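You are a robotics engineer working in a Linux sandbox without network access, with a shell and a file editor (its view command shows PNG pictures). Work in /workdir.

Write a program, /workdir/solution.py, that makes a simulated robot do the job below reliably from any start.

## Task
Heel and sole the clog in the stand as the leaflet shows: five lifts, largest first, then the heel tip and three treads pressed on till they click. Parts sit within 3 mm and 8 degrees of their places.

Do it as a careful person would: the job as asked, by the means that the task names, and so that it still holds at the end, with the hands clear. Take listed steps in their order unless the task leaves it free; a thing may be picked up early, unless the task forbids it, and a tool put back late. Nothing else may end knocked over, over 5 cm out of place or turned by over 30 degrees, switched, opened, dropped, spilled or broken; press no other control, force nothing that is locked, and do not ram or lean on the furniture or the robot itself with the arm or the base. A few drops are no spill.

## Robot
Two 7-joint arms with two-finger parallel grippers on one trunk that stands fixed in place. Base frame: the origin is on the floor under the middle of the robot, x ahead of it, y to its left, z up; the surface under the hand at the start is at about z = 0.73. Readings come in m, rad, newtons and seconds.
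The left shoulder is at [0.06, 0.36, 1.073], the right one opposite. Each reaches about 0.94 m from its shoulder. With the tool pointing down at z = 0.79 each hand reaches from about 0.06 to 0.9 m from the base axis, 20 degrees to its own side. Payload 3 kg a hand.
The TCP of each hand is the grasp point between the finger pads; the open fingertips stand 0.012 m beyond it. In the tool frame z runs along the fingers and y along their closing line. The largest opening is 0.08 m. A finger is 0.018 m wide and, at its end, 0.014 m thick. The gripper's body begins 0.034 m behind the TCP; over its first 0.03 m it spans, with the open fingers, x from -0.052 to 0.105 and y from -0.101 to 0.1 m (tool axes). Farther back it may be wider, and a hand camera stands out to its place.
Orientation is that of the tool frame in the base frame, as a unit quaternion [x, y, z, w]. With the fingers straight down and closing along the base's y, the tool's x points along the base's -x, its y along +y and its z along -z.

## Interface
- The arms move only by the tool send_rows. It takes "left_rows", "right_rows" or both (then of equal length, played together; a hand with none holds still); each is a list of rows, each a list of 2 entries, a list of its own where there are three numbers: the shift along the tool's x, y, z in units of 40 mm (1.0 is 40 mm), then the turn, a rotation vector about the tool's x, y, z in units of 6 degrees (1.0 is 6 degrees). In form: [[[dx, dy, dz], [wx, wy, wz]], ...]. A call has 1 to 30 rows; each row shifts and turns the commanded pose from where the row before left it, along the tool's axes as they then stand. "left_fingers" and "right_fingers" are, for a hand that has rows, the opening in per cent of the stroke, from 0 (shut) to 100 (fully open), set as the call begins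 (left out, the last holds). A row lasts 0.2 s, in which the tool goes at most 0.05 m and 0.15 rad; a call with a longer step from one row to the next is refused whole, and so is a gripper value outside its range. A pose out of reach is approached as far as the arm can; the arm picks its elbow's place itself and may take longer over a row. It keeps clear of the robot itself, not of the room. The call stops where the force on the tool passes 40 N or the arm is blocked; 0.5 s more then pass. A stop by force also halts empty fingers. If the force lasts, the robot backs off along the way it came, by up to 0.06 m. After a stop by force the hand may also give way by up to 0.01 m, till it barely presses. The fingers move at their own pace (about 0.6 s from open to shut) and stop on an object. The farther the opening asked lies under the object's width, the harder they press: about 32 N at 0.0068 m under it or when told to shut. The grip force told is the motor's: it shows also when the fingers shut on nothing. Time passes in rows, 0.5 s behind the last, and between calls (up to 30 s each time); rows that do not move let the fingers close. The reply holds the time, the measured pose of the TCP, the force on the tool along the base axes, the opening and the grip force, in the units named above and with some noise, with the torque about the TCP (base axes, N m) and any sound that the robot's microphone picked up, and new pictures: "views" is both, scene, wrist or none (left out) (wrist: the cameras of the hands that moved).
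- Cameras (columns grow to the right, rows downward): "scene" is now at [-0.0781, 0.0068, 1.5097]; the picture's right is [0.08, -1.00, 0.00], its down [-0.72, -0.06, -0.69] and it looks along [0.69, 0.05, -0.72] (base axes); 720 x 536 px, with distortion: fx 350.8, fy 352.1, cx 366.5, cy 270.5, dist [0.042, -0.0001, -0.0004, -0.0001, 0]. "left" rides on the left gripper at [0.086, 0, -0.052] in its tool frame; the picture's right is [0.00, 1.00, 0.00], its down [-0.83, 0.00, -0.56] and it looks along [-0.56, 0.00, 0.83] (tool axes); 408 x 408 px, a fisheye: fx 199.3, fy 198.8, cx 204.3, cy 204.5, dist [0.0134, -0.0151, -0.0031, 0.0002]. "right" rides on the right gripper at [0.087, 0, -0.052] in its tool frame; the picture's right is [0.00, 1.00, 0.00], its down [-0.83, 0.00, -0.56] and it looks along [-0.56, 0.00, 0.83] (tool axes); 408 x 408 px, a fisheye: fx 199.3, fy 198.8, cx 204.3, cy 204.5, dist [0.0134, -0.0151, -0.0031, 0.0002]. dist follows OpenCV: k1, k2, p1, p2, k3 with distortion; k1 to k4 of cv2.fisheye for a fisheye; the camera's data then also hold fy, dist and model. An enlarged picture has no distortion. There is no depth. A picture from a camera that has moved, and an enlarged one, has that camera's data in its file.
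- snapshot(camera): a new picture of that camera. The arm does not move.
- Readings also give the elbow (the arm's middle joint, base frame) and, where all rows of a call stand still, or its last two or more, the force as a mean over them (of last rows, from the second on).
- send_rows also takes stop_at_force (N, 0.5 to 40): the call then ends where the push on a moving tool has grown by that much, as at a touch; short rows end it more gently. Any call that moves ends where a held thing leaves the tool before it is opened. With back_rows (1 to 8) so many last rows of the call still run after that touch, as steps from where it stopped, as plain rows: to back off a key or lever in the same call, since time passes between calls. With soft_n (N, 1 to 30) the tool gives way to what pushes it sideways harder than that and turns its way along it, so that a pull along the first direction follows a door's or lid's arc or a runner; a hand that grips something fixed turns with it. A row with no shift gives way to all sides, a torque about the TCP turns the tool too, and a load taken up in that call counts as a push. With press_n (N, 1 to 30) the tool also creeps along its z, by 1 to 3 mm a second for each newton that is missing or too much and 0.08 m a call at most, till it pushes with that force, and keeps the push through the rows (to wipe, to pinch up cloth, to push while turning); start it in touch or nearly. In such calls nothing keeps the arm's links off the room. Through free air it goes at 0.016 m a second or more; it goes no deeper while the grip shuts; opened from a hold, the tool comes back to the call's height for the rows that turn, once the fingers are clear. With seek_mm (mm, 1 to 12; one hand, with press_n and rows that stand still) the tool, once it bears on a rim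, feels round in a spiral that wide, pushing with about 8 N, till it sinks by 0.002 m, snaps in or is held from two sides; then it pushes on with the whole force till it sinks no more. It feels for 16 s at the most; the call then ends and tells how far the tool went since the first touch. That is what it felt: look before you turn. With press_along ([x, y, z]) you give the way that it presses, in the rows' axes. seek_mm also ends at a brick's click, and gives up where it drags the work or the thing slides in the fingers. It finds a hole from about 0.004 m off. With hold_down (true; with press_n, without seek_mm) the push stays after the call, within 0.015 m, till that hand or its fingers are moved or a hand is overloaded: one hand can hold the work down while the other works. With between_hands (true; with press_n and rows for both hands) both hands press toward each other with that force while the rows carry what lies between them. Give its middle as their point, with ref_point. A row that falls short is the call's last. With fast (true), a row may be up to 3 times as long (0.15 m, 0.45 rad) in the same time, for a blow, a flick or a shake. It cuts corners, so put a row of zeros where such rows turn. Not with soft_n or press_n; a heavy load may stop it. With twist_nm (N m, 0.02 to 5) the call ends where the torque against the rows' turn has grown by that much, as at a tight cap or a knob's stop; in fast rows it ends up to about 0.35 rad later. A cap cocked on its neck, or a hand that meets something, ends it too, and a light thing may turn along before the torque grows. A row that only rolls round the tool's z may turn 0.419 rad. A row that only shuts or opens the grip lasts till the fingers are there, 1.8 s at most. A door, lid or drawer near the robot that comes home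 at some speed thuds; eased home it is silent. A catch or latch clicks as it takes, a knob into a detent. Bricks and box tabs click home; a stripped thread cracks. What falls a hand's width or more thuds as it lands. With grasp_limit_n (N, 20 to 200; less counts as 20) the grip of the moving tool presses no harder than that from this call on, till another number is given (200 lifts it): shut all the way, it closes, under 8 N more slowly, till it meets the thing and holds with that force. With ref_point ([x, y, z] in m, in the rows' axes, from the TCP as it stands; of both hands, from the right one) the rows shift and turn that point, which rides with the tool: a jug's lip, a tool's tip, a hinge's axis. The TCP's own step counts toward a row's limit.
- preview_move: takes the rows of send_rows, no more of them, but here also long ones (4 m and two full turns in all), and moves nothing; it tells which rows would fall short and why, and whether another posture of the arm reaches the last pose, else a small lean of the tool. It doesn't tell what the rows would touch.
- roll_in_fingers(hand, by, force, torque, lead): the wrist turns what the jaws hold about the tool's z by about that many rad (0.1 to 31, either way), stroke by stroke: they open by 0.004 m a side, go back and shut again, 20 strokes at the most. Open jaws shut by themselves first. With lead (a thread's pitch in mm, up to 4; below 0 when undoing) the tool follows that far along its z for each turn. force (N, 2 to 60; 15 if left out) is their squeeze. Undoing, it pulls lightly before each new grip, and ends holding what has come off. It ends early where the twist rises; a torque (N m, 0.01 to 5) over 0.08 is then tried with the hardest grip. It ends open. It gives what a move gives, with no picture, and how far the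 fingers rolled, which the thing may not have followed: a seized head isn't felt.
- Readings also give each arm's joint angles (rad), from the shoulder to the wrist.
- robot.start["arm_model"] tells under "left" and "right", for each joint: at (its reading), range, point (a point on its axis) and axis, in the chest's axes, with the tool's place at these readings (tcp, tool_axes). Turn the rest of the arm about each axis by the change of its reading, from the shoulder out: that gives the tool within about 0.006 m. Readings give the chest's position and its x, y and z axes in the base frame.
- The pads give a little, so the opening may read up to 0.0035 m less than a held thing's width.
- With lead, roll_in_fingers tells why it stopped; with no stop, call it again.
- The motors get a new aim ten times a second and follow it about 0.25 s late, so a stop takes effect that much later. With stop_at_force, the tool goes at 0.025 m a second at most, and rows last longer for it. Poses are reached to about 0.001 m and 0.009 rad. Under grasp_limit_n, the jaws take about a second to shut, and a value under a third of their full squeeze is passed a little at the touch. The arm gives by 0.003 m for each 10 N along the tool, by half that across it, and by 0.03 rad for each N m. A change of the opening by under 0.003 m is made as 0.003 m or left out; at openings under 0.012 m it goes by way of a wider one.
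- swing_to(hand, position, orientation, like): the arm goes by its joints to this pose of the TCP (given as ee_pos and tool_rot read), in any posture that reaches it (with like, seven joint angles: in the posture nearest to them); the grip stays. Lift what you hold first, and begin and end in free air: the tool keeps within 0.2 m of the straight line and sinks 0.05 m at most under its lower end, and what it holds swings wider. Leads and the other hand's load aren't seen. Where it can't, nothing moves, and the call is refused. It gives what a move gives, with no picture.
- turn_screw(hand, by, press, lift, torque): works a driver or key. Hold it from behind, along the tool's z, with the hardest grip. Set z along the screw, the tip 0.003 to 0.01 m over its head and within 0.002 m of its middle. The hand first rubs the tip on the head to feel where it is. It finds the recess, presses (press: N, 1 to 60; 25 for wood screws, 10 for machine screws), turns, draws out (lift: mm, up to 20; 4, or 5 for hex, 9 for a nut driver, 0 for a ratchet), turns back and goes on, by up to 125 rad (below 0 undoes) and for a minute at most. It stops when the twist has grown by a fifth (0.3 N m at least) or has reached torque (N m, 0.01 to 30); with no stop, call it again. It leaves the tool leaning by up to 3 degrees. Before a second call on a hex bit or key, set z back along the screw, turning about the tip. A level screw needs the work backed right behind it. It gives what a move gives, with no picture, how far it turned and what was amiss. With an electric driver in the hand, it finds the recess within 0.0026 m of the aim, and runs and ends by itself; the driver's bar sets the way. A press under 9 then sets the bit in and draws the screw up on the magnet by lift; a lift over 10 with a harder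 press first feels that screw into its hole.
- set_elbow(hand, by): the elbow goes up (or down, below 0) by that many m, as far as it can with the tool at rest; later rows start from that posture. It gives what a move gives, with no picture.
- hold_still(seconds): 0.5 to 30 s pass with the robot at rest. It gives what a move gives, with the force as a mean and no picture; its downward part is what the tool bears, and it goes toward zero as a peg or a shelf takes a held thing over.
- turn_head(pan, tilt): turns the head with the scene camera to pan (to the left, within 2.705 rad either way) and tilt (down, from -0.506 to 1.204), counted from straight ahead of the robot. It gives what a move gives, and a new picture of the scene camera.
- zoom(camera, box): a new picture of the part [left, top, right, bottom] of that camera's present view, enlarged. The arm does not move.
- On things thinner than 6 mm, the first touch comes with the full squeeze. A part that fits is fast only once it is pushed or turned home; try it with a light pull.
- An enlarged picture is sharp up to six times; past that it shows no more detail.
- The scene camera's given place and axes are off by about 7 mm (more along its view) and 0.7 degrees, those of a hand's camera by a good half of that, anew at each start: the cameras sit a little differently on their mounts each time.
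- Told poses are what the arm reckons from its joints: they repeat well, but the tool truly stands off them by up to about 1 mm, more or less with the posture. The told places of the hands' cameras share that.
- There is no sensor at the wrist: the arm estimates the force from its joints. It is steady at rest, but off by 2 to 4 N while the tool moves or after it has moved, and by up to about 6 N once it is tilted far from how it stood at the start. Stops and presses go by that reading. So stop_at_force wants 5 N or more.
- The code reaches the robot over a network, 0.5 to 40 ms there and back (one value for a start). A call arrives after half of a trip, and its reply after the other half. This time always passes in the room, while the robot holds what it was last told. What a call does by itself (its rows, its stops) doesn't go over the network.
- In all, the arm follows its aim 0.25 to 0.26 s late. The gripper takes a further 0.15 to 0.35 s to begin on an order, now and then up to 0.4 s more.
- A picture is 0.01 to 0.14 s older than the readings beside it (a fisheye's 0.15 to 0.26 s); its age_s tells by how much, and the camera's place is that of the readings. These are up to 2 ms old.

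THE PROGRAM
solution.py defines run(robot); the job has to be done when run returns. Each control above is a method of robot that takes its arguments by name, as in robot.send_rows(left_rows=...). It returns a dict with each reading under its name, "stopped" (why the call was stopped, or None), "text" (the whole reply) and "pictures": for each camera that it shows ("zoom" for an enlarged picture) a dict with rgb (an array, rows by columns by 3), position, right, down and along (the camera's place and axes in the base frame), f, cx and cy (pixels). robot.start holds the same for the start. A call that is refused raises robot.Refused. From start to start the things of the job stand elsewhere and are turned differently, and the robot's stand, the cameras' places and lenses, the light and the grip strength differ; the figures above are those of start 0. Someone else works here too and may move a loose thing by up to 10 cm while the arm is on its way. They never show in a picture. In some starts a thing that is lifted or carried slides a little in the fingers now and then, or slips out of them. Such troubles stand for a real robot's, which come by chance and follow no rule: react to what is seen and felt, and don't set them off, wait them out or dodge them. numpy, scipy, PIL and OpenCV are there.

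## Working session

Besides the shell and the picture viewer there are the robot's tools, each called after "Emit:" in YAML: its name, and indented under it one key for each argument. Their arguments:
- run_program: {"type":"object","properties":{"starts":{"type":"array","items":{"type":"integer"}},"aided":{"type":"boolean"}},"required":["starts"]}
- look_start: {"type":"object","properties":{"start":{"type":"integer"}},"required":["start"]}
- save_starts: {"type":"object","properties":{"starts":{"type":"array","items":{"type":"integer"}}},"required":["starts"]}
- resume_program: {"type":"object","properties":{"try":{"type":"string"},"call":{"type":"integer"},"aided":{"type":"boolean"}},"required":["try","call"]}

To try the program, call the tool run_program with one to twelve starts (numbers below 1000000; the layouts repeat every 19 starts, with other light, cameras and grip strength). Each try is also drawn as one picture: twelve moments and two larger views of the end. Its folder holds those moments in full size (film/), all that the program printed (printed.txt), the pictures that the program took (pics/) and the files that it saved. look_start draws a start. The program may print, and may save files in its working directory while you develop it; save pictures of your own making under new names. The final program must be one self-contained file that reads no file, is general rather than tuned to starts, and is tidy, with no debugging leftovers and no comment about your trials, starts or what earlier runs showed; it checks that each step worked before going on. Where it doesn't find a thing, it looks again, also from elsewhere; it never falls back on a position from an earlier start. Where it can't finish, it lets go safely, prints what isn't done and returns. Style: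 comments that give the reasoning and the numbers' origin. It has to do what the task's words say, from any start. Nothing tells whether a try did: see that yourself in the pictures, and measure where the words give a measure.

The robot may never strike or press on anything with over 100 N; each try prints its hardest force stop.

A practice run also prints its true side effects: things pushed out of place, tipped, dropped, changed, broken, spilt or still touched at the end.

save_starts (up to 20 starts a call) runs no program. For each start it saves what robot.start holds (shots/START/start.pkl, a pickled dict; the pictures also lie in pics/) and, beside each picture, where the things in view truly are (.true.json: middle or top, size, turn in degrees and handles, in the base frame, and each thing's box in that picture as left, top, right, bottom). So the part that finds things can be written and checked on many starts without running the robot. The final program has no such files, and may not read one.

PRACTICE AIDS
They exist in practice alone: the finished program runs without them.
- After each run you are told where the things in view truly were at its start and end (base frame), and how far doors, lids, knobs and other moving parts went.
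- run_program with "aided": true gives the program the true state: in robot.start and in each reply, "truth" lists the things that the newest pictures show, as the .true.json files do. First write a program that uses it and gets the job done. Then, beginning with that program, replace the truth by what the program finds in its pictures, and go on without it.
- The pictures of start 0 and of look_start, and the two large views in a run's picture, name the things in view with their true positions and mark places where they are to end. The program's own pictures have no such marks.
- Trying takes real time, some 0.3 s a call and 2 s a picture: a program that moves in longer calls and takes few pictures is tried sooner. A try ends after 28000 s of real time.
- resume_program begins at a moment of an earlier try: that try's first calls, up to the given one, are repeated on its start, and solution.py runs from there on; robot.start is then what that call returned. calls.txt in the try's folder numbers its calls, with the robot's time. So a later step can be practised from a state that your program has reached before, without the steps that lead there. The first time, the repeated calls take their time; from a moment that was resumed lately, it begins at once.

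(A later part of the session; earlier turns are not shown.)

```bash
cd /workdir; cat src/a_geometry.py src/b_shapes.py
```

```text
"""Heel and sole a clog: five lifts over the two heel pins, then heel tip and treads pressed home.

Lengths are in mm and angles in degrees; metres appear only in the calls to the robot.

The holes clear the pins by 0.4 mm, while a hand camera is mounted several mm off. So each hand
camera is first calibrated against its own finger pads and the clog. Every thing is then located
by fitting the contour of its measured shape to the edges in a picture, and a held part and its
place on the clog are measured by the same camera just before they are joined.
"""
import copy
import functools
import itertools

import cv2
import numpy as np
from numpy.lib.stride_tricks import sliding_window_view
from scipy.linalg import eigvalsh
from scipy.optimize import linear_sum_assignment
from scipy.spatial import ConvexHull
from scipy.spatial.transform import Rotation

UP = np.array([0.0, 0.0, 1.0])
inverse = np.linalg.inv


class Trouble(Exception):
    """A step did not work."""


class NotFound(Trouble):
    """A thing did not turn up in any search, so there is no use in trying again."""


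# ---------------------------------------------------------------------------------------------
# Poses (4 x 4 matrices) and convex solids
# ---------------------------------------------------------------------------------------------

def pose(x=0.0, y=0.0, z=0.0, about_x=0.0, about_y=0.0, yaw=0.0):
    """A shift and a turn; the three angles are a rotation vector."""
    matrix = np.eye(4)
    matrix[:3, :3] = cv2.Rodrigues(np.radians([about_x, about_y, yaw], dtype=float))[0]
    matrix[:3, 3] = x, y, z
    return matrix


def difference(start, end):
    """The six numbers for which start @ pose(*numbers) is end."""
    step = inverse(start) @ end
    return np.r_[step[:3, 3], Rotation.from_matrix(step[:3, :3]).as_rotvec(degrees=True)]


def apart(first, second):
    """Distance and angle between two poses."""
    step = difference(first, second)
    return np.linalg.norm(step[:3]), np.linalg.norm(step[3:])


def apply(matrix, points):
    return np.asarray(points, float) @ matrix[:3, :3].T + matrix[:3, 3]


def unit(vectors):
    return vectors / (np.linalg.norm(vectors, axis=-1, keepdims=True) + 1e-12)


def wrap(angle):
    return (angle + 180.0) % 360.0 - 180.0


def yaw_of(matrix):
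    """Heading of a pose, taken from its y axis, which a leaning hand keeps level."""
    forward = np.cross(matrix[:3, 1], UP) * np.sign(matrix[2, 2])
    return np.degrees(np.arctan2(forward[1], forward[0]))


def tilt_of(matrix):
    return np.degrees(np.arccos(min(1.0, abs(matrix[2, 2]))))


def is_steep(matrix):
    """Whether a part stands on its edge, or a grip holds it that way. Other grips lean by 50 at most."""
    return tilt_of(matrix) > 52


def at_height(matrix, z):
    return pose(z=z - matrix[2, 3]) @ matrix


def hand_down(x, y, z, yaw, lean=0.0):
    """A tool pose with the fingers down and the camera toward yaw; lean lifts the camera."""
    return pose(x, y, z, yaw=yaw) @ pose(about_x=180) @ pose(about_y=lean)


def box(xs, ys, zs):
    return np.array(list(itertools.product(xs, ys, zs)), float)


class Solid:
    """The convex hull of some points."""

    def __init__(self, corners):
        hull = ConvexHull(corners)
        self.corners = hull.points[hull.vertices]
        self.planes = np.unique(hull.equations.round(4), axis=0)

    def hides(self, eye, points, margin):
        """Which points lie in or behind the solid, grown by margin, as seen from eye."""
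        at_eye = self.planes[:, :3] @ eye + self.planes[:, 3] - margin
        at_end = points @ self.planes[:, :3].T + self.planes[:, 3] - margin
        fall = at_eye - at_end
        crossing = at_eye / np.where(abs(fall) < 1e-9, 1e-9, fall)
        enter = np.where(fall > -1e-9, crossing, 0.0).max(axis=1)
        leave = np.where(fall > -1e-9, 1.0, crossing).min(axis=1)
        return np.maximum(enter, 0.0) < np.minimum(leave, 1.0)

    def top(self, where, places):
        """Height of the solid, set at where, over some places (x, y); 0 beside it."""
        planes = self.planes @ inverse(where)
        rising = np.where(abs(planes[:, 2]) < 1e-4, 1e-4, planes[:, 2])
        heights = -(places @ planes[:, :2].T + planes[:, 3]) / rising
        top = heights[:, rising > 0].min(axis=1)
        return np.where(top >= heights[:, rising < 0].max(axis=1), top, 0.0)


def hidden(eye, points, blockers):
    """Which points are hidden from eye by any of the blockers: (solid, its pose, margin)."""
    result = np.zeros(len(points), bool)
    for solid, where, margin in blockers:
        back = inverse(where)
        result |= solid.hides(apply(back, eye), apply(back, points), margin)
    return result


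# ---------------------------------------------------------------------------------------------
# The kit and the hand, as measured in enlarged pictures. A shape's contour(eye) gives points
# and tangents, in the shape's own frame, along which an eye sees edges.
# ---------------------------------------------------------------------------------------------

TABLE_Z = 730.0                     # given, roughly; the height of the clog then corrects it
MAT_THICK = 6.0
THICK = 10.0                        # of every part
SEAT_Z, SOLE_Z = 40.0, 90.0         # heel seat and forepart over the mat
PIN_TOP, STUD_TOP = 96.0, 95.0
PINS_X = (-96.0, -78.0)             # the clog's x runs from its middle toward the toe
HEEL_X = -89.0                      # centre of the round back of every lift
STUDS = ((28.0, 13.0), (62.0, 17.0), (96.0, 8.0))       # x and half spacing of each pair
RIB_HALF, RIB_FOOT = 1.7, 9.1       # half the width of a tread's ribs, and where they begin
HOLE_RADIUS, PIN_RADIUS, PIN_END_RADIUS = 2.87, 2.46, 1.29

FINGER_TIP = 12.0                   # given: the fingertips stand this far beyond the TCP
PALM = 34.0                         # given: the gripper's body begins this far behind it
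STROKE = 80.0


def circle(centre, radius, degrees):
    """Points and tangents of a level arc."""
    out = np.c_[np.cos(np.radians(degrees)), np.sin(np.radians(degrees)), np.zeros(len(degrees))]
    return np.asarray(centre) + radius * out, np.cross(UP, out)


def segment(start, end, count):
    start, end = np.asarray(start, float), np.asarray(end, float)
    return np.linspace(start, end, count), np.tile(unit(end - start), (count, 1))


def join(pieces):
    return tuple(np.concatenate(column) for column in zip(*pieces))


def rounded_outline(arcs, spacing=1.6):
    """Points and tangents round a chain of arcs (x, y, radius, from, to) joined by straights."""
    curves = []
    for x, y, radius, start, end in arcs:
        count = max(2, int(np.radians(end - start) * radius / spacing) + 1)
        curves.append(circle((x, y, 0), radius, np.linspace(start, end, count)))
    pieces = []
    for curve, following in zip(curves, curves[1:] + curves[:1]):
        start, end = curve[0][-1], following[0][0]
        points, tangents = segment(start, end, int(np.linalg.norm(end - start) / spacing) + 1)
        pieces += [curve, (points[1:-1], tangents[1:-1])]
    return join(pieces)


def grazing_normal(points, tangents, eye):
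    """The outward surface normal at which the line of sight just grazes an edge."""
    normal = unit(np.cross(tangents, eye - points))
    return normal * np.sign(np.sum(normal * np.cross(tangents, UP), axis=1))[:, None]


class Part:
    """A flat part. Its frame lies on its underside, with x toward the toe once it is mounted."""

    def __init__(self, name, arcs, height, bevel, seat, grips, soft, sockets, ribs=()):
        self.name, self.height, self.bevel, self.soft = name, height, bevel, soft
        self.is_lift = name.endswith("lift")    # its sockets go right through, and have play
        self.sockets = sockets                  # x and y of each
        self.ribs = ribs                        # x and half length of the ribs on its top
        self.seat = seat                        # its pose on the clog
        self.grips = grips                      # (x of the TCP, yaw of the hand) for mounting it
        self.rim, self.tangents = rounded_outline(arcs)
        self.outward = np.cross(self.tangents, UP)
        self.middle = (self.rim.min(axis=0) + self.rim.max(axis=0)) / 2
        moments = cv2.moments(self.rim[:, :2].astype(np.float32))
        self.centroid = np.array([moments["m10"] / moments["m00"], 0.0, 0.0])
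        self.radius = np.linalg.norm(self.rim, axis=1).max()
        self.plane_z = height
        self.squash = np.eye(4)
        self.solid = Solid(np.r_[self.rim[::2], self.rim[::2] + height * UP])

    def squeezed(self, along, by):
        """The part as it is when the jaws shorten it along some direction."""
        part, shrink = copy.copy(self), np.eye(4)
        shrink[:3, :3] -= np.outer(along, along) * by / np.ptp(self.rim @ along)
        part.squash = pose(*self.middle) @ shrink @ pose(*-self.middle)
        return part

    def facing(self, eye):
        return np.sum((eye - self.rim) * self.outward, axis=1) > 0

    def silhouette(self, eye, margin=0.0):
        """It runs along the far end of the sides that face the eye, and the near end of the others."""
        core = self.rim - self.bevel * self.outward
        core[:, 2] = np.where(self.facing(eye) != (eye[2] < 0), self.bevel, self.height - self.bevel)
        return core + (self.bevel + margin) * grazing_normal(core, self.tangents, eye)

    def contour(self, eye, enlarged=False):
        below, facing = eye[2] < 0, self.facing(eye)
        pieces = [(self.silhouette(eye), self.tangents)]
        # Upright edges show where the sides turn away from the eye.
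        for index in np.flatnonzero(facing != np.roll(facing, 1)):
            sight = unit((eye - self.rim[index]) * [1, 1, 0])
            side = np.cross(sight, UP)
            side *= np.sign(side @ self.outward[index])
            foot = self.rim[np.argmax(self.rim @ side)] if abs(side @ self.outward[index]) > 0.9 \
                else self.rim[index]
            slant = np.linalg.norm((eye - foot)[:2]) / np.linalg.norm(eye - foot)
            if slant > 0.4:
                pieces.append(segment(foot + 2.5 * UP, foot + (self.height - 2.5) * UP, 4))
        for x, y in self.sockets if below or self.is_lift else ():
            pieces.append(circle((x, y, 0 if below else self.height), HOLE_RADIUS, np.arange(0, 360, 30)))
        for (x, half), side in itertools.product(self.ribs if enlarged and not below else (), (-1, 1)):
            edge = x + side * RIB_HALF
            # Seen at a slant, the near flank of a rib is a dark line with two edges.
            flank = side * unit(eye - [edge, 0, THICK])[0] > 0.55
            for z in (THICK, RIB_FOOT) if flank else (THICK,):
                pieces.append(segment((edge, 3 - half, z), (edge, half - 3, z), 9 if flank else 4))
            pieces.append(segment((x - 0.7, side * half, THICK - 0.2), (x + 0.7, side * half, THICK - 0.2), 2))
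        points, tangents = join(pieces)
        return apply(self.squash, points), tangents


def heel_part(name, layer):
    """Lifts and tip are D-shaped, share their flat front and lose 2 mm of radius per layer."""
    radius, front, bevel = 28.95 - 2 * layer, 25.9, 0.6
    arcs = [(0, 0, radius, 90, 270), (front - bevel, bevel - radius, bevel, 270, 360),
            (front - bevel, radius - bevel, bevel, 0, 90)]
    # Across, the 18 mm pads just lie on the straight sides; lengthwise they take both ends.
    grips = [(8.0, 0), (8.0, 180), ((front - radius) / 2, 90), ((front - radius) / 2, 270)]
    seat = pose(HEEL_X, 0, SEAT_Z + layer * THICK)
    return Part(name, arcs, 9.95, bevel, seat, grips, soft=layer == 5, sockets=[(x - HEEL_X, 0) for x in PINS_X])


def tread(name, studs, rear_width, front_width, yaws, soft=True):
    """Treads are trapezoids, 30 mm long, with round corners and their sockets half way along."""
    corner = 3.0
    slope = np.arctan2(rear_width - front_width, 60.0)
    inner_x = 15.0 - corner
    middle = (rear_width + front_width) / 4 - corner / np.cos(slope)
    rear, front, angle = middle + inner_x * np.tan(slope), middle - inner_x * np.tan(slope), np.degrees(slope)
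    arcs = [(inner_x, front, corner, 0, 90 - angle), (-inner_x, rear, corner, 90 - angle, 180),
            (-inner_x, -rear, corner, 180, 270 + angle), (inner_x, -front, corner, 270 + angle, 360)]
    ribs = [(at, (rear_width + front_width) / 4 - at * np.tan(slope) - 4) for at in np.linspace(-10, 10, 4)]
    x, y = studs
    return Part(name, arcs, 9.5, 0.85, pose(x, 0, SOLE_Z), [(0.0, yaw) for yaw in yaws], soft, [(0, -y), (0, y)], ribs)


HEEL_PARTS = [heel_part(name, layer) for layer, name in enumerate(
    ["largest lift", "large lift", "medium lift", "small lift", "smallest lift", "heel tip"])]
# The leaflet puts the treads on in one step. The two that taper strongly are held by their
# parallel ends, so they go first, while there is still room for a finger between them.
TREADS = [tread("toe plate", STUDS[2], 49.9, 28.0, (90, 270), soft=False),
          tread("ball tread", STUDS[0], 46.0, 58.1, (90, 270)),
          tread("front tread", STUDS[1], 58.0, 52.0, (0, 180))]
PARTS = HEEL_PARTS + TREADS
TURN_OVER = pose(z=THICK, about_x=180)  # leaves a part's outline where it was


class Clog:
    """The clog as it lies in its stand. Its frame is on the mat, under its middle."""

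    # x, half width and height of the upturned face; a 2 mm chamfer runs along its sides.
    STATIONS = np.array([
        (-120, 6.7, 40), (-112.3, 18.8, 40), (-102, 26, 40), (-88, 29.1, 40), (-61, 28.1, 40),
        (-45.2, 27.1, 45.8), (-27.2, 28.1, 61.7), (-3, 33.4, 86.1), (11.8, 36.1, 90),
        (44.3, 39, 90), (74.1, 36.3, 90), (97.7, 28.2, 90), (112, 18, 90), (120, 6.1, 90)], float)
    plane_z = (SEAT_Z + SOLE_Z) / 2
    radius = 125.0

    def __init__(self):
        corners = np.r_[self.STATIONS * [1, -1, 1], self.STATIONS[::-1]]
        pieces = []
        for start, end in zip(corners, np.roll(corners, -1, axis=0)):
            count = max(3, int(np.linalg.norm(end - start) / 3.5))
            points, tangents = segment(start, end, count + 2)
            pieces.append((points[1:-1], tangents[1:-1]))
        self.rim, self.tangents = join(pieces)
        self.shoulder = self.rim + 2.0 * (np.sign(self.rim) * [0, 1, 0] - UP)
        self.outward = unit(np.cross(self.tangents, UP))
        self.posts = [(x, 0.0, SEAT_Z, PIN_TOP) for x in PINS_X]
        self.posts += [(x, side * y, SOLE_Z, STUD_TOP) for x, y in STUDS for side in (-1, 1)]
        self.pins = [Solid(box((x - 2.5, x + 2.5), (y - 2.5, y + 2.5), (foot, top))) for x, y, foot, top in self.posts]
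        self.body = [self.slab(self.STATIONS[first:last]) for first, last in ((0, 5), (4, 7), (6, 9), (8, 14))]
        # The stand: foot plate, heel rest with its stops, toe rest with its stops; then the strap.
        self.stand = [Solid(box(xs, (-half, half), zs)) for xs, half, zs in (
            ((-135, 135), 45, (0, 10)), ((-122, -73), 35, (0, 35)), ((-128, -121), 15, (0, 38)),
            ((84, 120), 36, (0, 68)), ((84, 93), 39, (0, 76)), ((120, 127), 15, (0, 88)), ((14, 76), 42, (30, 74)))]

    @staticmethod
    def slab(stations):
        top = np.r_[stations, stations * [1, -1, 1]]
        return Solid(np.r_[top, top - 18 * UP])

    def contour(self, eye, enlarged=False):
        # The sides that face the eye end among straps and stops, so only the others are used.
        far = np.sum(unit(eye - self.rim) * self.outward, axis=1) < 0.03
        normal = grazing_normal(self.rim, self.tangents, eye)
        outer = np.sum((self.shoulder - self.rim) * normal, axis=1) > 0
        pieces = [(np.where(outer[:, None], self.shoulder, self.rim)[far], self.tangents[far])]
        for x, y, foot, top in self.posts:
            pieces.append(circle((x, y, top), PIN_END_RADIUS, np.arange(0, 360, 45)))
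            side = PIN_RADIUS * unit(np.cross(eye - [x, y, 0], UP))
            count = 14 if foot == SEAT_Z else 2
            for flank in (side, -side):
                pieces.append(segment(flank + [x, y, foot + 1], flank + [x, y, top - 2.5], count))
        points, tangents = join(pieces)
        seen = ~hidden(eye, points, [(solid, np.eye(4), -0.7) for solid in self.body[2:]])
        return points[seen], tangents[seen]


class FinishedClog:
    """The sample that stands on the mat: the same clog, right way up."""

    plane_z, radius = 55.0, 125.0

    def __init__(self, clog):
        def footbed(face):
            x, y, z = face.T
            return np.c_[x, y + 2 * np.sign(y), SOLE_Z + THICK - z + np.interp(x, (-55, -10, 110), (15.7, 22, 24))]

        off_strap = abs(clog.rim[:, 0] - 45) > 33
        self.rim, self.tangents = footbed(clog.rim[off_strap]), clog.tangents[off_strap] * [1, 1, -1]
        arch = np.array([(42, 0), (42, 45), (30, 72), (14, 83), (0, 86)])     # the strap, at its rear
        self.body = [Solid([(x, side * y, z * share) for x, share in ((13, 1), (77, 0.82))
                            for y, z in arch for side in (-1, 1)])]
        for stations in (clog.STATIONS[:7], clog.STATIONS[6:9], clog.STATIONS[10:]):
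            top = footbed(np.r_[stations, stations * [1, -1, 1]])
            self.body.append(Solid(np.r_[top, top * [1, 1, 0]]))

    def contour(self, eye, enlarged=False):
        far = np.sum(unit(eye - self.rim) * np.cross(self.tangents, UP), axis=1) < 0.2
        far &= ~hidden(eye, self.rim, [(self.body[0], np.eye(4), -3)])
        return self.rim[far], self.tangents[far]


class Mat:
    """The work mat. Its frame is in the middle of its top, with x across it."""

    half = np.array([130.0, 360.0])

    def __init__(self):
        corners = np.array([(1, -1, 0), (1, 1, 0), (-1, 1, 0), (-1, -1, 0)]) * np.r_[self.half, 0]
        self.rim, self.tangents = join([segment(start, end, int(np.linalg.norm(end - start) / 8))
                                        for start, end in zip(corners, np.roll(corners, -1, axis=0))])

    def contour(self, eye, enlarged=False):
        facing = np.sum((eye - self.rim) * np.cross(self.tangents, UP), axis=1) > 0
        return self.rim - MAT_THICK * np.outer(facing, UP), self.tangents

    def beyond(self, where, points):
        """How far points lie outside the mat; below 0 on it."""
        return (abs(apply(inverse(where), points)[:, :2]) - self.half).max(axis=1)


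CLOG, MAT = Clog(), Mat()
SAMPLE = FinishedClog(CLOG)


def pad_edges(opening):
    """Straight edges of the black pads and their white backing, in the tool frame."""
    edges = [((7, 1.5, 11.42), (7, 7.5, 11.42)), ((-9, 1.5, -5.12), (-9, 6.5, -5.12)),
             ((9, 9.4, 8), (9, 9.4, -4)), ((9, 14.35, 8), (9, 14.35, -4)),
             ((7, 8.5, -5.12), (-7, 8.5, -5.12))]
    shift = np.array([0, opening / 2, 0])
    return join([segment((start + shift) * [1, side, 1], (end + shift) * [1, side, 1], 6)
                 for start, end in edges for side in (-1, 1)])


PAD = Solid(box((-9, 9), (0, 14.5), (-5.5, FINGER_TIP)))
FINGER = Solid(np.r_[box((-9, 9), (8, 16), (-5,)), box((-11, 11), (14, 27), (-22, -PALM))])
HAND_BODY = Solid(box((-20, 20), (-101, 101), (-PALM, -100)))


def filled(xs, ys, zs, spacing):
    """Points all through a box."""
    return box(*(np.linspace(*ends, int(abs(ends[1] - ends[0]) / step) + 2) for ends, step in zip((xs, ys, zs), spacing)))


FINGER_POINTS = np.r_[filled((-9, 9), (0, 14.5), (FINGER_TIP, -5), (3, 3, 10)),
                      filled((-11, 11), (5, 27), (-14, -PALM), (4, 4, 12))]
HAND_POINTS = np.r_[filled((-19, 19), (-101, 101), (-PALM, -50), (7, 7, 25)),       # the gripper's body
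                    filled((-26, 26), (-103, 103), (-75, -130), (14, 9, 30)),       # widening to the wrist
                    filled((-53, -28), (-17, 17), (-44, -84), (7, 7, 25)),          # a box on its back
                    filled((72, 108), (-14, 14), (-48, -80), (7, 7, 25)),           # the camera
                    filled((28, 72), (-8, 8), (-68, -90), (7, 9, 25)),              # and its bracket
                    filled((-48, 48), (-48, 48), (-105, -260), (16, 16, 50))]       # the wrist


def hand_blockers(tool, opening):
    """What hides things from the hand's own camera."""
    jaws = [tool @ pose(yaw=yaw) @ pose(y=opening / 2) for yaw in (0, 180)]
    return [(solid, jaw, 0.8) for jaw in jaws for solid in (PAD, FINGER)] + [(HAND_BODY, tool, 1.0)]
```

```bash
cd /workdir; cat src/c_vision.py; cat dev/why.py dev/x2.py dev/x3.py dev/res.py dev/prep.py
```

```text
# ---------------------------------------------------------------------------------------------
# Pictures, and fitting shapes to them
# ---------------------------------------------------------------------------------------------

HELD = (3, 3, 3, 3, 3, 6)           # how far a held part may be off a guess: x, y, z and three turns
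REACHES = (3.0, 2.0, 1.2, 0.8)      # how far from a contour edges are sought, in each step of a fit


def camera_pose(picture):
    matrix = np.eye(4)
    axes = np.array([picture["right"], picture["down"], picture["along"]], float).T
    matrix[:3, :3] = Rotation.from_matrix(axes).as_matrix()
    matrix[:3, 3] = 1000 * np.asarray(picture["position"], float)
    return matrix


def project(lens, camera, points):
    """Pixels of points, for a pinhole, radially distorting or fisheye lens."""
    local = apply(inverse(camera), points)
    sideways = np.hypot(local[:, 0], local[:, 1]) + 1e-9
    if lens.get("model") == "fisheye":
        angle = np.minimum(np.arctan2(sideways, local[:, 2]), 1.5)
        radius = angle * np.polyval(np.r_[lens["dist"][::-1], 1], angle ** 2)
    else:
        radius = np.minimum(sideways / np.maximum(local[:, 2], 1e-3), 5.0)
        if lens.get("model") == "radial":
            radius = radius * (1 + lens["dist"][0] * radius ** 2)
    focal = [lens["f"], lens.get("fy", lens["f"])]
    return local[:, :2] * (radius / sideways)[:, None] * focal + [lens["cx"], lens["cy"]]


def sample(image, pixels):
    return cv2.remap(image, pixels.astype(np.float32), None, cv2.INTER_LINEAR,
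                     borderMode=cv2.BORDER_REPLICATE)


def plane_grid(frame, xs, ys, z=0.0):
    """Points of a level grid in a frame, indexed [x, y]."""
    grid = np.stack(np.meshgrid(xs, ys, [z], indexing="ij"), axis=-1)[:, :, 0]
    return apply(frame, grid.reshape(-1, 3))


class View:
    """A picture and where it was taken from. A hand's view follows that hand's calibration."""

    def __init__(self, picture, arm=None):
        self.lens, self.arm, self.told = picture, arm, camera_pose(picture)
        self.enlarged = picture.get("model") not in ("fisheye", "radial")
        self.blockers = []
        if arm:
            # The camera's axes are told ten times finer than the tool's quaternion.
            self.tool = self.told @ inverse(arm.told_mount)
            self.tool[:3, 3] = arm.tool[:3, 3]
            self.opening = arm.opening
            self.blockers = hand_blockers(self.tool, arm.opening)
        self.rgb = np.asarray(picture["rgb"], np.float32) / 255
        self.size = np.array(self.rgb.shape[1::-1])
        self.develop(self.rgb)

    def develop(self, rgb):
        self.lab = cv2.GaussianBlur(cv2.cvtColor(rgb, cv2.COLOR_RGB2Lab), (0, 0), 0.8)
        # Most of any picture is plain, so its median gradient is its grain.
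        self.grain = max(0.15, np.median(np.linalg.norm(self.lab[2:] - self.lab[:-2], axis=2)) / 2)

    def brightened(self):
        """The view with its shadows lifted. Black parts then show in them, but edges are less true."""
        view = copy.copy(self)
        view.develop(np.minimum(1, self.rgb + 0.2 * (1 - np.exp(-self.rgb / 0.08))))
        return view

    @property
    def camera(self):
        return self.tool @ self.arm.mount if self.arm else self.told

    @property
    def eye(self):
        return self.camera[:3, 3]

    def project(self, points):
        return project(self.lens, self.camera, points)

    def scale(self, point):
        """Pixels per mm at a point."""
        sight = point - self.eye
        ends = self.project(np.array([point, point + unit(np.cross(self.camera[:3, 1], sight))]))
        return max(0.05, np.linalg.norm(ends[1] - ends[0]))

    def sees(self, points, blockers=None):
        """Which points are in the picture and, if blockers are given, not hidden."""
        pixels = self.project(points)
        seen = np.all((pixels > 3) & (pixels < self.size - 4), axis=1)
        if self.lens.get("model") == "fisheye":             # its corners are black
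            seen &= np.linalg.norm(pixels - self.size / 2, axis=1) < 0.51 * self.size[0]
        if blockers is not None:
            seen[seen] = ~hidden(self.eye, points[seen], self.blockers + list(blockers))
        return seen


class Edges:
    """The picture's edges next to a predicted contour: one search across each of its points."""

    def __init__(self, view, points, tangents, frame, reach):
        self.view, self.points = view, points
        placed = apply(frame, points)
        at = view.project(placed)
        along = unit(view.project(placed + 0.1 * tangents @ frame[:3, :3].T) - at)
        self.normals = along[:, ::-1] * [1, -1]
        self.scale = view.scale(placed.mean(axis=0))
        span = max(3, int(round(reach * self.scale)))
        steps = np.arange(-span - 1, span + 2)
        lines = at[:, None] + steps[:, None] * self.normals[:, None]
        profile = np.mean([sample(view.lab, lines + aside * along[:, None]) for aside in (-1, 0, 1)], axis=0)
        slope = np.linalg.norm(profile[:, 2:] - profile[:, :-2], axis=2) / 2
        before, here, after = slope[:, :-2], slope[:, 1:-1], slope[:, 2:]
        merit = here * ((here > before) & (here >= after)) * np.exp(-(steps[2:-2] / span) ** 2)
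        best = (np.arange(len(points)), merit.argmax(axis=1))
        bend = np.minimum(before[best] - 2 * here[best] + after[best], -1e-6)
        offset = steps[2:-2][best[1]] + np.clip((before[best] - after[best]) / (2 * bend), -0.5, 0.5)
        self.found = at + offset[:, None] * self.normals
        self.weights = np.clip(merit[best] / view.grain / 3 - 0.5, 0, 1)
        # The shapes are known to about 0.15 mm, an edge is found to about 0.4 px.
        self.sigma = np.hypot(0.15 * self.scale, 0.4)
        self.tolerance = max(1.5, span / 3 / self.sigma)

    def misses(self, frame, camera):
        """How far the contour lies from the edges, in standard deviations."""
        at = project(self.view.lens, camera, apply(frame, self.points))
        return np.sum((at - self.found) * self.normals, axis=1) / self.sigma

    def hits(self, frame):
        """How well each point of the contour lies on an edge, 0 to 1."""
        return self.weights / (1 + (self.misses(frame, self.view.camera) / 2) ** 4)


def contour_edges(view, shape, where, reach, blockers):
    """Edges for the visible contour of a shape, or None if next to nothing of it shows."""
    points, tangents = shape.contour(apply(inverse(where), view.eye), view.scale(where[:3, 3]) > 3)
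    seen = view.sees(apply(where, points), blockers)
    return Edges(view, points[seen], tangents[seen], where, reach) if seen.sum() >= 15 else None


def adjust(misses, matches, sigmas, drift):
    """One robust Gauss-Newton step. The unknowns have already drifted from their prior values."""
    weights = np.concatenate([edges.weights for edges in matches])
    tolerance = np.concatenate([np.full(len(edges.weights), edges.tolerance) for edges in matches])
    start = misses(np.zeros(len(sigmas)))
    jacobian = np.array([(misses(step) - start) / 0.01 for step in 0.01 * np.eye(len(sigmas))]).T
    stiffness = 1 / np.square(sigmas)
    step = np.zeros(len(sigmas))
    for _ in range(8):
        # Neighbouring points err alike, so each counts as a third of a measurement.
        trust = weights / 3 / (1 + ((start + jacobian @ step) / tolerance) ** 2)
        step = -np.linalg.solve(jacobian.T @ (jacobian * trust[:, None]) + np.diag(stiffness),
                                jacobian.T @ (trust * start) + stiffness * drift)
    return step


def score_of(fitted):
    return fitted[1]


def agreement(matches, where):
    """The share of the visible contour that lies on an edge of the picture."""
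    return float(np.mean(np.concatenate([edges.hits(where) for edges in matches])))


def agreement_all_round(matches, where):
    """Half of this goes by the direction that agrees least, for two parallel lines are no part."""
    least = [eigvalsh(edges.normals.T @ (edges.normals * edges.hits(where)[:, None]),
                      edges.normals.T @ edges.normals + 0.01 * np.eye(2))[0] for edges in matches]
    return (agreement(matches, where) + float(np.mean(least))) / 2


def fit(shape, guess, views, sigmas, blockers=(), reaches=REACHES, judge=agreement):
    """Refine a pose against the views. Returns the pose and its agreement, 0 to 1."""
    where = guess
    for reach in reaches:
        matches = [edges for view in views if (edges := contour_edges(view, shape, where, reach, blockers))]
        if not matches:
            return guess, 0.0

        def misses(step):
            moved = where @ pose(*step)
            return np.concatenate([edges.misses(moved, edges.view.camera) for edges in matches])

        where = where @ pose(*adjust(misses, matches, sigmas, difference(guess, where)))
    return where, judge(matches, where)


def contrast(part, where, views, blockers):
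    """The share of a part's border whose colour outside differs from that of the part's face."""
    differs = []
    for view in views:
        eye = apply(inverse(where), view.eye)
        level = np.clip(0.5 + unit(eye)[2], 0, 1)           # seen edge on, its side stands in for the face
        inside = apply(where, part.rim - 2.5 * part.outward + level * part.height * UP)
        outside = apply(where, part.silhouette(eye, 2.5))
        seen = view.sees(inside, blockers) & view.sees(outside, blockers)
        if seen.sum() >= 15:
            # Lightness counts half, as shadows change it.
            inner, outer = (sample(view.lab, view.project(points[seen])[None])[0] * [0.5, 1, 1]
                            for points in (inside, outside))
            step = np.minimum(*(np.linalg.norm(outer - face, axis=1) for face in (inner, np.median(inner, axis=0))))
            differs.append(np.clip(step / 2.5 - 1, 0, 1))   # 2.5 is a difference that is just seen
    return float(np.mean(np.concatenate(differs))) if differs else 0.0


def sockets_show(part, where, view):
    """Whether the upturned face of a part has its sockets. They are under half as light as the face."""
    height = THICK if where[2, 2] > 0 else 0
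    shades = []
    for x, y in part.sockets:
        rings = [circle((x, y - np.copysign(aside, y), height), 1.8, np.arange(0, 360, 30))[0] for aside in (0, 6.5)]
        shades.append([np.median(sample(view.lab, view.project(apply(where, ring))[None])[0, :, 0]) for ring in rings])
    return all(socket < 0.75 * face for socket, face in shades)


def fit_part(part, guess, views, sigmas, blockers, reaches=REACHES):
    """Like fit, for a part that may not be there at all, or not that way up."""
    close, steep = views[0].enlarged, is_steep(guess)
    where, score = fit(part, guess, views, sigmas, blockers, reaches, agreement_all_round if close or steep else agreement)
    if not close:                               # from afar, the grain of wood can pass for a contour
        score *= contrast(part, where, views, blockers)
    elif not (part.is_lift or steep) and sockets_show(part, where, views[0]) != (where[2, 2] < 0):
        score /= 2
    # The rest of an outline that is partly hidden may be the mat's edge or a clog's.
    top = apply(where, part.rim + (part.height if where[2, 2] > 0 else 0) * UP)
    veiled = np.mean([hidden(view.eye, top, blockers) for view in views])
    return where, score * (1 - 0.7 * veiled)


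DIRECTIONS = 18


def edge_maps(view, frame, half, step, z, blockers):
    """For each direction, how well an edge runs that way on a plane seen in the view."""
    axis = np.arange(-half, half + 1) * step
    points = plane_grid(frame, axis, axis, z)
    shape = (len(axis), len(axis))
    shrink = max(1.0, step * view.scale(frame[:3, 3]))
    source = view.lab if shrink < 1.5 else cv2.GaussianBlur(view.lab, (0, 0), 0.45 * shrink)
    flat = sample(source, view.project(points).reshape(*shape, 2))
    dx, dy = (cv2.Sobel(flat, -1, *order, scale=1 / 8) for order in ((0, 1), (1, 0)))
    xx, yy, xy = (dx * dx).sum(axis=2), (dy * dy).sum(axis=2), (dx * dy).sum(axis=2)
    unseen = ~view.sees(points, blockers).reshape(shape)
    floor = 1.0 + 2 * np.median(np.sqrt(xx + yy))
    maps = []
    for angle in np.arange(DIRECTIONS) * np.pi / DIRECTIONS:
        c, s = np.cos(angle), np.sin(angle)
        along = np.sqrt(abs(c * c * xx + 2 * c * s * xy + s * s * yy))
        across = np.sqrt(abs(s * s * xx - 2 * c * s * xy + c * c * yy))
        response = np.clip((across - along) / (across + floor), 0, 1).astype(np.float32)
        response = cv2.dilate(response, np.ones((3, 3), np.uint8))
        response[unseen] = 0.3                  # what is hidden speaks neither for nor against
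        maps.append((255 * response).astype(np.uint8))
    return np.array(maps)


def spins(*yaws):
    """Turns about z, for a range of angles."""
    return [pose(yaw=yaw) for yaw in range(*yaws)]


def search(views, shapes, frame, radius, turns, step, blockers=()):
    """Slide the shapes' contours over the plane of frame, within radius of its origin.

    Returns the best (score, shape, pose) of each shape and turn, best first."""
    shifts = int(np.ceil(radius / step))
    margin = int((max(shape.radius for shape in shapes) + 25) / step)
    plane_z = shapes[0].plane_z
    eyes = [apply(inverse(frame), view.eye) for view in views]
    windows = [sliding_window_view(edge_maps(view, frame, shifts + margin, step, plane_z, blockers),
                                   (2 * shifts + 1,) * 2, axis=(1, 2)) for view in views]

    def on_plane(eye, points):
        return (eye + (points - eye) * ((eye[2] - plane_z) / (eye[2] - points[:, 2]))[:, None])[:, :2]

    def slide(shape, turn, eye, window):
        points, tangents = shape.contour(apply(inverse(turn), eye))
        flat = on_plane(eye, apply(turn, points))
        heading = on_plane(eye, apply(turn, points + 0.1 * tangents)) - flat
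        direction = np.round(np.arctan2(heading[:, 1], heading[:, 0]) / np.pi * DIRECTIONS).astype(int)
        cells = np.clip(np.round(flat / step).astype(int) + margin, 0, 2 * margin)
        return window[direction % DIRECTIONS, cells[:, 0], cells[:, 1]].sum(axis=0, dtype=np.uint32) / 255 / len(points)

    results = []
    for shape, turn in itertools.product(shapes, turns):
        scores = sum(slide(shape, turn, eye, window) for eye, window in zip(eyes, windows)) / len(views)
        best = np.array(np.unravel_index(scores.argmax(), scores.shape))
        results.append((scores.max(), shape, frame @ pose(*(best - shifts) * step) @ turn))
    return sorted(results, key=lambda result: -result[0])


def fit_held(part, view, grip, widely=True):
    """How a part sits in the fingers now. Returns the tool's pose in its frame and the agreement."""
    guess = view.tool @ inverse(grip)

    def between_pads(where):
        rim = apply(inverse(view.tool) @ where, part.rim + part.height / 2 * UP)
        sides = rim[abs(rim[:, 0]) < 9, 1]
        return np.array([sides.min(), sides.max()]) if len(sides) else np.zeros(2)

    def attempt(where, reaches):
        # Only its size in the picture tells how far off it is, so the squeeze must be right.
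        for stage in (reaches, (1.2, 0.8), (0.8, 0.8)):
            # The pads give by 0.8 mm; what more the opening lacks, rubber has given.
            lack = np.clip(np.ptp(between_pads(where)) - view.opening - 0.8, 0, 3.5 * part.soft)
            along = unit((inverse(where) @ view.tool)[:3, 1] * [1, 1, 0])
            where, score = fit(part.squeezed(along, lack), where, [view], HELD, reaches=stage)
        score *= abs(between_pads(where) - np.array([-0.5, 0.5]) * view.opening).max() < 3
        # Of two fits that are about as good, the one nearer to how it sat before is the likelier.
        return score - np.dot(apart(guess, where), (0.006, 0.003)), where, score

    def starts():
        yield guess
        # It may have turned as the jaws shut, slid down, or swung about their closing line.
        for swing, sunk in itertools.product((0, 8, -8, 16, -16, 26, -26, 38, -38) if widely else (), (0, 4)):
            frame = view.tool @ pose(z=6 + sunk, about_y=swing) @ pose(z=-6) @ inverse(grip)
            yield search([view], [part], frame, 14, spins(-48, 49, 3), 1.0)[0][2]

    fits = []
    for start in starts():
        # A wide search for edges can take a strong one nearby for a faint one that is right.
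        fits += [attempt(start, reaches) for reaches in ((1.0, 0.8), (3.0, 2.0, 1.2))]
        _, where, score = max(fits, key=lambda result: result[0])
        if score > 0.85:
            break
    return inverse(where) @ view.tool, score


def calibrate(arm, views, clog, blockers):
    """Fit a hand camera's mount, and the clog with it, to views taken with open fingers.

    The pads tie the camera to the tool; the clog, seen from several sides, shows its tilt.
    Returns the clog's pose and its agreement."""
    sigmas = np.array([5, 5, 8, 0.7, 0.7, 0.7, 20, 20, 5, 0.15, 0.15, 5])
    guess = clog
    for reach in (8, 5, 3, 2, 1.2, 1.2):
        pads = [Edges(view, *pad_edges(view.opening), view.tool, min(reach, 1.5))
                for view in views if view.sees(apply(view.tool, pad_edges(view.opening)[0])).all()]
        rims = [edges for view in views if (edges := contour_edges(view, CLOG, clog, reach, blockers))]
        if not rims:
            return guess, 0.0

        def misses(step):
            mount, moved = arm.mount @ pose(*step[:6]), clog @ pose(*step[6:])
            return np.concatenate([edges.misses(edges.view.tool, edges.view.tool @ mount) for edges in pads]
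                                  + [edges.misses(moved, edges.view.tool @ mount) for edges in rims])

        step = adjust(misses, pads + rims, sigmas,
                      np.r_[difference(arm.told_mount, arm.mount), difference(guess, clog)])
        arm.mount, clog = arm.mount @ pose(*step[:6]), clog @ pose(*step[6:])
    return clog, agreement(rims, clog)


def find_pads(arm, views):
    """A first correction of a hand camera's mount: the shift that puts the pads on their edges."""
    points, tangents = pad_edges(views[0].opening)
    shifts = plane_grid(np.eye(4), *[np.arange(-12, 12.1, 0.75)] * 2)
    best = (-1.0, None)
    slopes = np.mean([np.square([cv2.Sobel(view.lab[:, :, 0], -1, *order) for order in ((1, 0), (0, 1))])
                      for view in views], axis=0) ** 0.25
    for depth in np.arange(-21, 21.1, 1.5):
        offsets = (shifts + depth * UP) @ arm.told_mount[:3, :3].T
        at = project(views[0].lens, arm.told_mount, (points - offsets[:, None]).reshape(-1, 3))
        at = at.reshape(len(offsets), -1, 2)
        level = abs(tangents[:, 1])             # edges along y run level in the picture
        contrast = level * (sample(slopes[1], at) - sample(slopes[0], at) / 2) + (1 - level) * sample(slopes[0], at)
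        scores = contrast.mean(axis=1)
        if scores.max() > best[0]:
            best = (scores.max(), offsets[scores.argmax()])
    arm.mount = pose(*best[1]) @ arm.told_mount


import sys; sys.path.insert(0,'/workdir/dev')
from lib import *
run=sys.argv[1]; b,arms,wide,start=bench_of(run)
for n in map(int,sys.argv[2:]):
    d=dbg(run,lambda d:d['n']==n)[0]; part=d['part']; b.mounted=PARTS[:PARTS.index(part)]; where=d['where']
    b.spots=[s for s in b.spots if max(s,key=lambda p:s[p][1]) not in b.mounted+[part]]; b.confirm({part:(where,1.)})
    k=Cobbler(FakeRobot(start)); k.bench=b; relief=b.relief(without=part)
    print(n,where[:3,3].round(),round(yaw_of(where)))
    for c,arm,g,o,a in itertools.islice(k.plans(part,where),12): print('  plan',round(c),arm.side,'yaw',round(yaw_of(g)),'tilt',round(tilt_of(g)),g[:3,3].round(1),round(o),a,'stretch',round(arm.stretch(where@g)))
    for cost,square,grip,width in grips(part):
        if not square: continue
        tool=where@grip; o=width+7
        fg=np.concatenate([FINGER_POINTS+[0,o/2,0]]); 
        print('   yaw',round(yaw_of(tool)),'lean',round(np.degrees(np.arcsin(tool[2,0]))),[(round(a.stretch(tool)),round(a.twist(tool)),round(relief.depth(a.forearm(tool),10.))) for a in k.arms],'clash',round(relief.clash(tool,o,False,width),1),round(relief.clash(short_of(where,grip,APPROACH),o),1),
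           'worst',(lambda P,h:HAND_POINTS[h.argmax()].round())(None,relief.grown[5.0][tuple(cells_of(apply(tool,HAND_POINTS)).T)]-apply(tool,HAND_POINTS)[:,2])) if min(a.stretch(tool) for a in k.arms)<730 else None
    im=relief_image(relief); c=cells_of(where[None,:3,3])[0]; r,cc=len(GRID_X)-1-c[0],len(GRID_Y)-1-c[1]
    im=np.ascontiguousarray(im); cv2.circle(im,(int(cc),int(r)),8,(255,255,255),1); cv2.imwrite('/workdir/pics/m.png',cv2.resize(im[max(0,r-90):r+110,max(0,cc-130):cc+130],None,fx=3,fy=3,interpolation=cv2.INTER_NEAREST))


# ---- dev: the fingers are opened over the stand, to practise the recovery
_mount=Cobbler.mount; _dropped=set()
_DROP={'medium lift':(-60,-25,30),'smallest lift':(-60,-25,30),'heel tip':(-60,-25,30),'toe plate':(-60,-20,30),'ball tread':(-20,140,60),'front tread':(-60,60,50)}
def _m(k,part,seek):
    b,arm=k.bench,k.arm
    if part.name in _DROP and part.name not in _dropped:
        _dropped.add(part.name); a,z,w=_DROP[part.name]
        rng=np.random.default_rng(int(b.clog[0,3]*7+abs(b.clog[1,3])*13)+PARTS.index(part))
        x=rng.uniform(a,z); y=rng.uniform(-w,w)
        at=apply(b.clog,[x,y,0]); goal=arm.aim.copy(); goal[:2,3]=at[:2]
        if not arm.reaches(goal): goal=hand_down(*at[:2],TRAVEL_Z,180)
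        d=unit((goal-arm.aim)[:3,3]*[1,1,0]); speed=rng.choice([0.1,0.1,15])
        k.travel(pose(*-1.5*speed*d)@goal)
        arm.send(arm.rows_through([pose(*1.5*speed*d)@goal],speed+.01,7.5)+[STILL]*6,arm.opening+5); arm.aim=arm.tool
        raise Trouble('TEST DROP')
    return _mount(k,part,seek)
Cobbler.mount=_m
def _w(k):
    for k.arm in k.arms: k.park()
    skip=False
    for part in PARTS:
        if skip and part in HEEL_PARTS: continue
        try: k.fit_on(part)
        except Trouble as t:
            print(part.name,'GIVEN UP',t)
            if k.grip is not None: k.set_down(part)
            skip=True
    k.park()
Cobbler.work=_w
def run(robot):
    k=_resumed(robot,'023_start26',5); k.disturbed=k.arm.tool[:3,3]
    k.fit_on(PARTS[5]); k.park()


# ---- dev: go on from a moment of an earlier try
def _resumed(robot,run,mounted):
    import pickle
    now=robot.start; st=pickle.load(open(f'/workdir/runs/{run}/rec.pkl','rb'))[2]
    for p in st['pictures'].values(): p['rgb']=cv2.imdecode(p['rgb'],1)
    robot.start=st; k=Cobbler(robot); now=robot.hold_still(seconds=0.5)
    d,m=pickle.load(open(f'/workdir/runs/{run}/bench.pkl','rb')); b=k.bench; by={p.name:p for p in PARTS}
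    b.__dict__.update(d); b.spots=[{by[n]:v for n,v in s.items()} for s in b.spots]
    for p,w in b.loose.items():
        if PARTS.index(p)<=mounted: b.confirm({p:(w,1.)}); b.forget(w)
    b.mounted=PARTS[:mounted]; k.surveyed=True
    for a in k.arms: a.reading=now; a.aim=a.tool; a.mount=m[a.side]
    k.arm=max(k.arms,key=lambda a:a.tool[0,3])
    return k
import sys,shutil; sys.path.insert(0,'/workdir/dev')
from lib import *
for run in sys.argv[1:]: bench_of(run); shutil.copy(f'/tmp/bench_{run}.pkl',f'/workdir/runs/{run}/bench.pkl')
```

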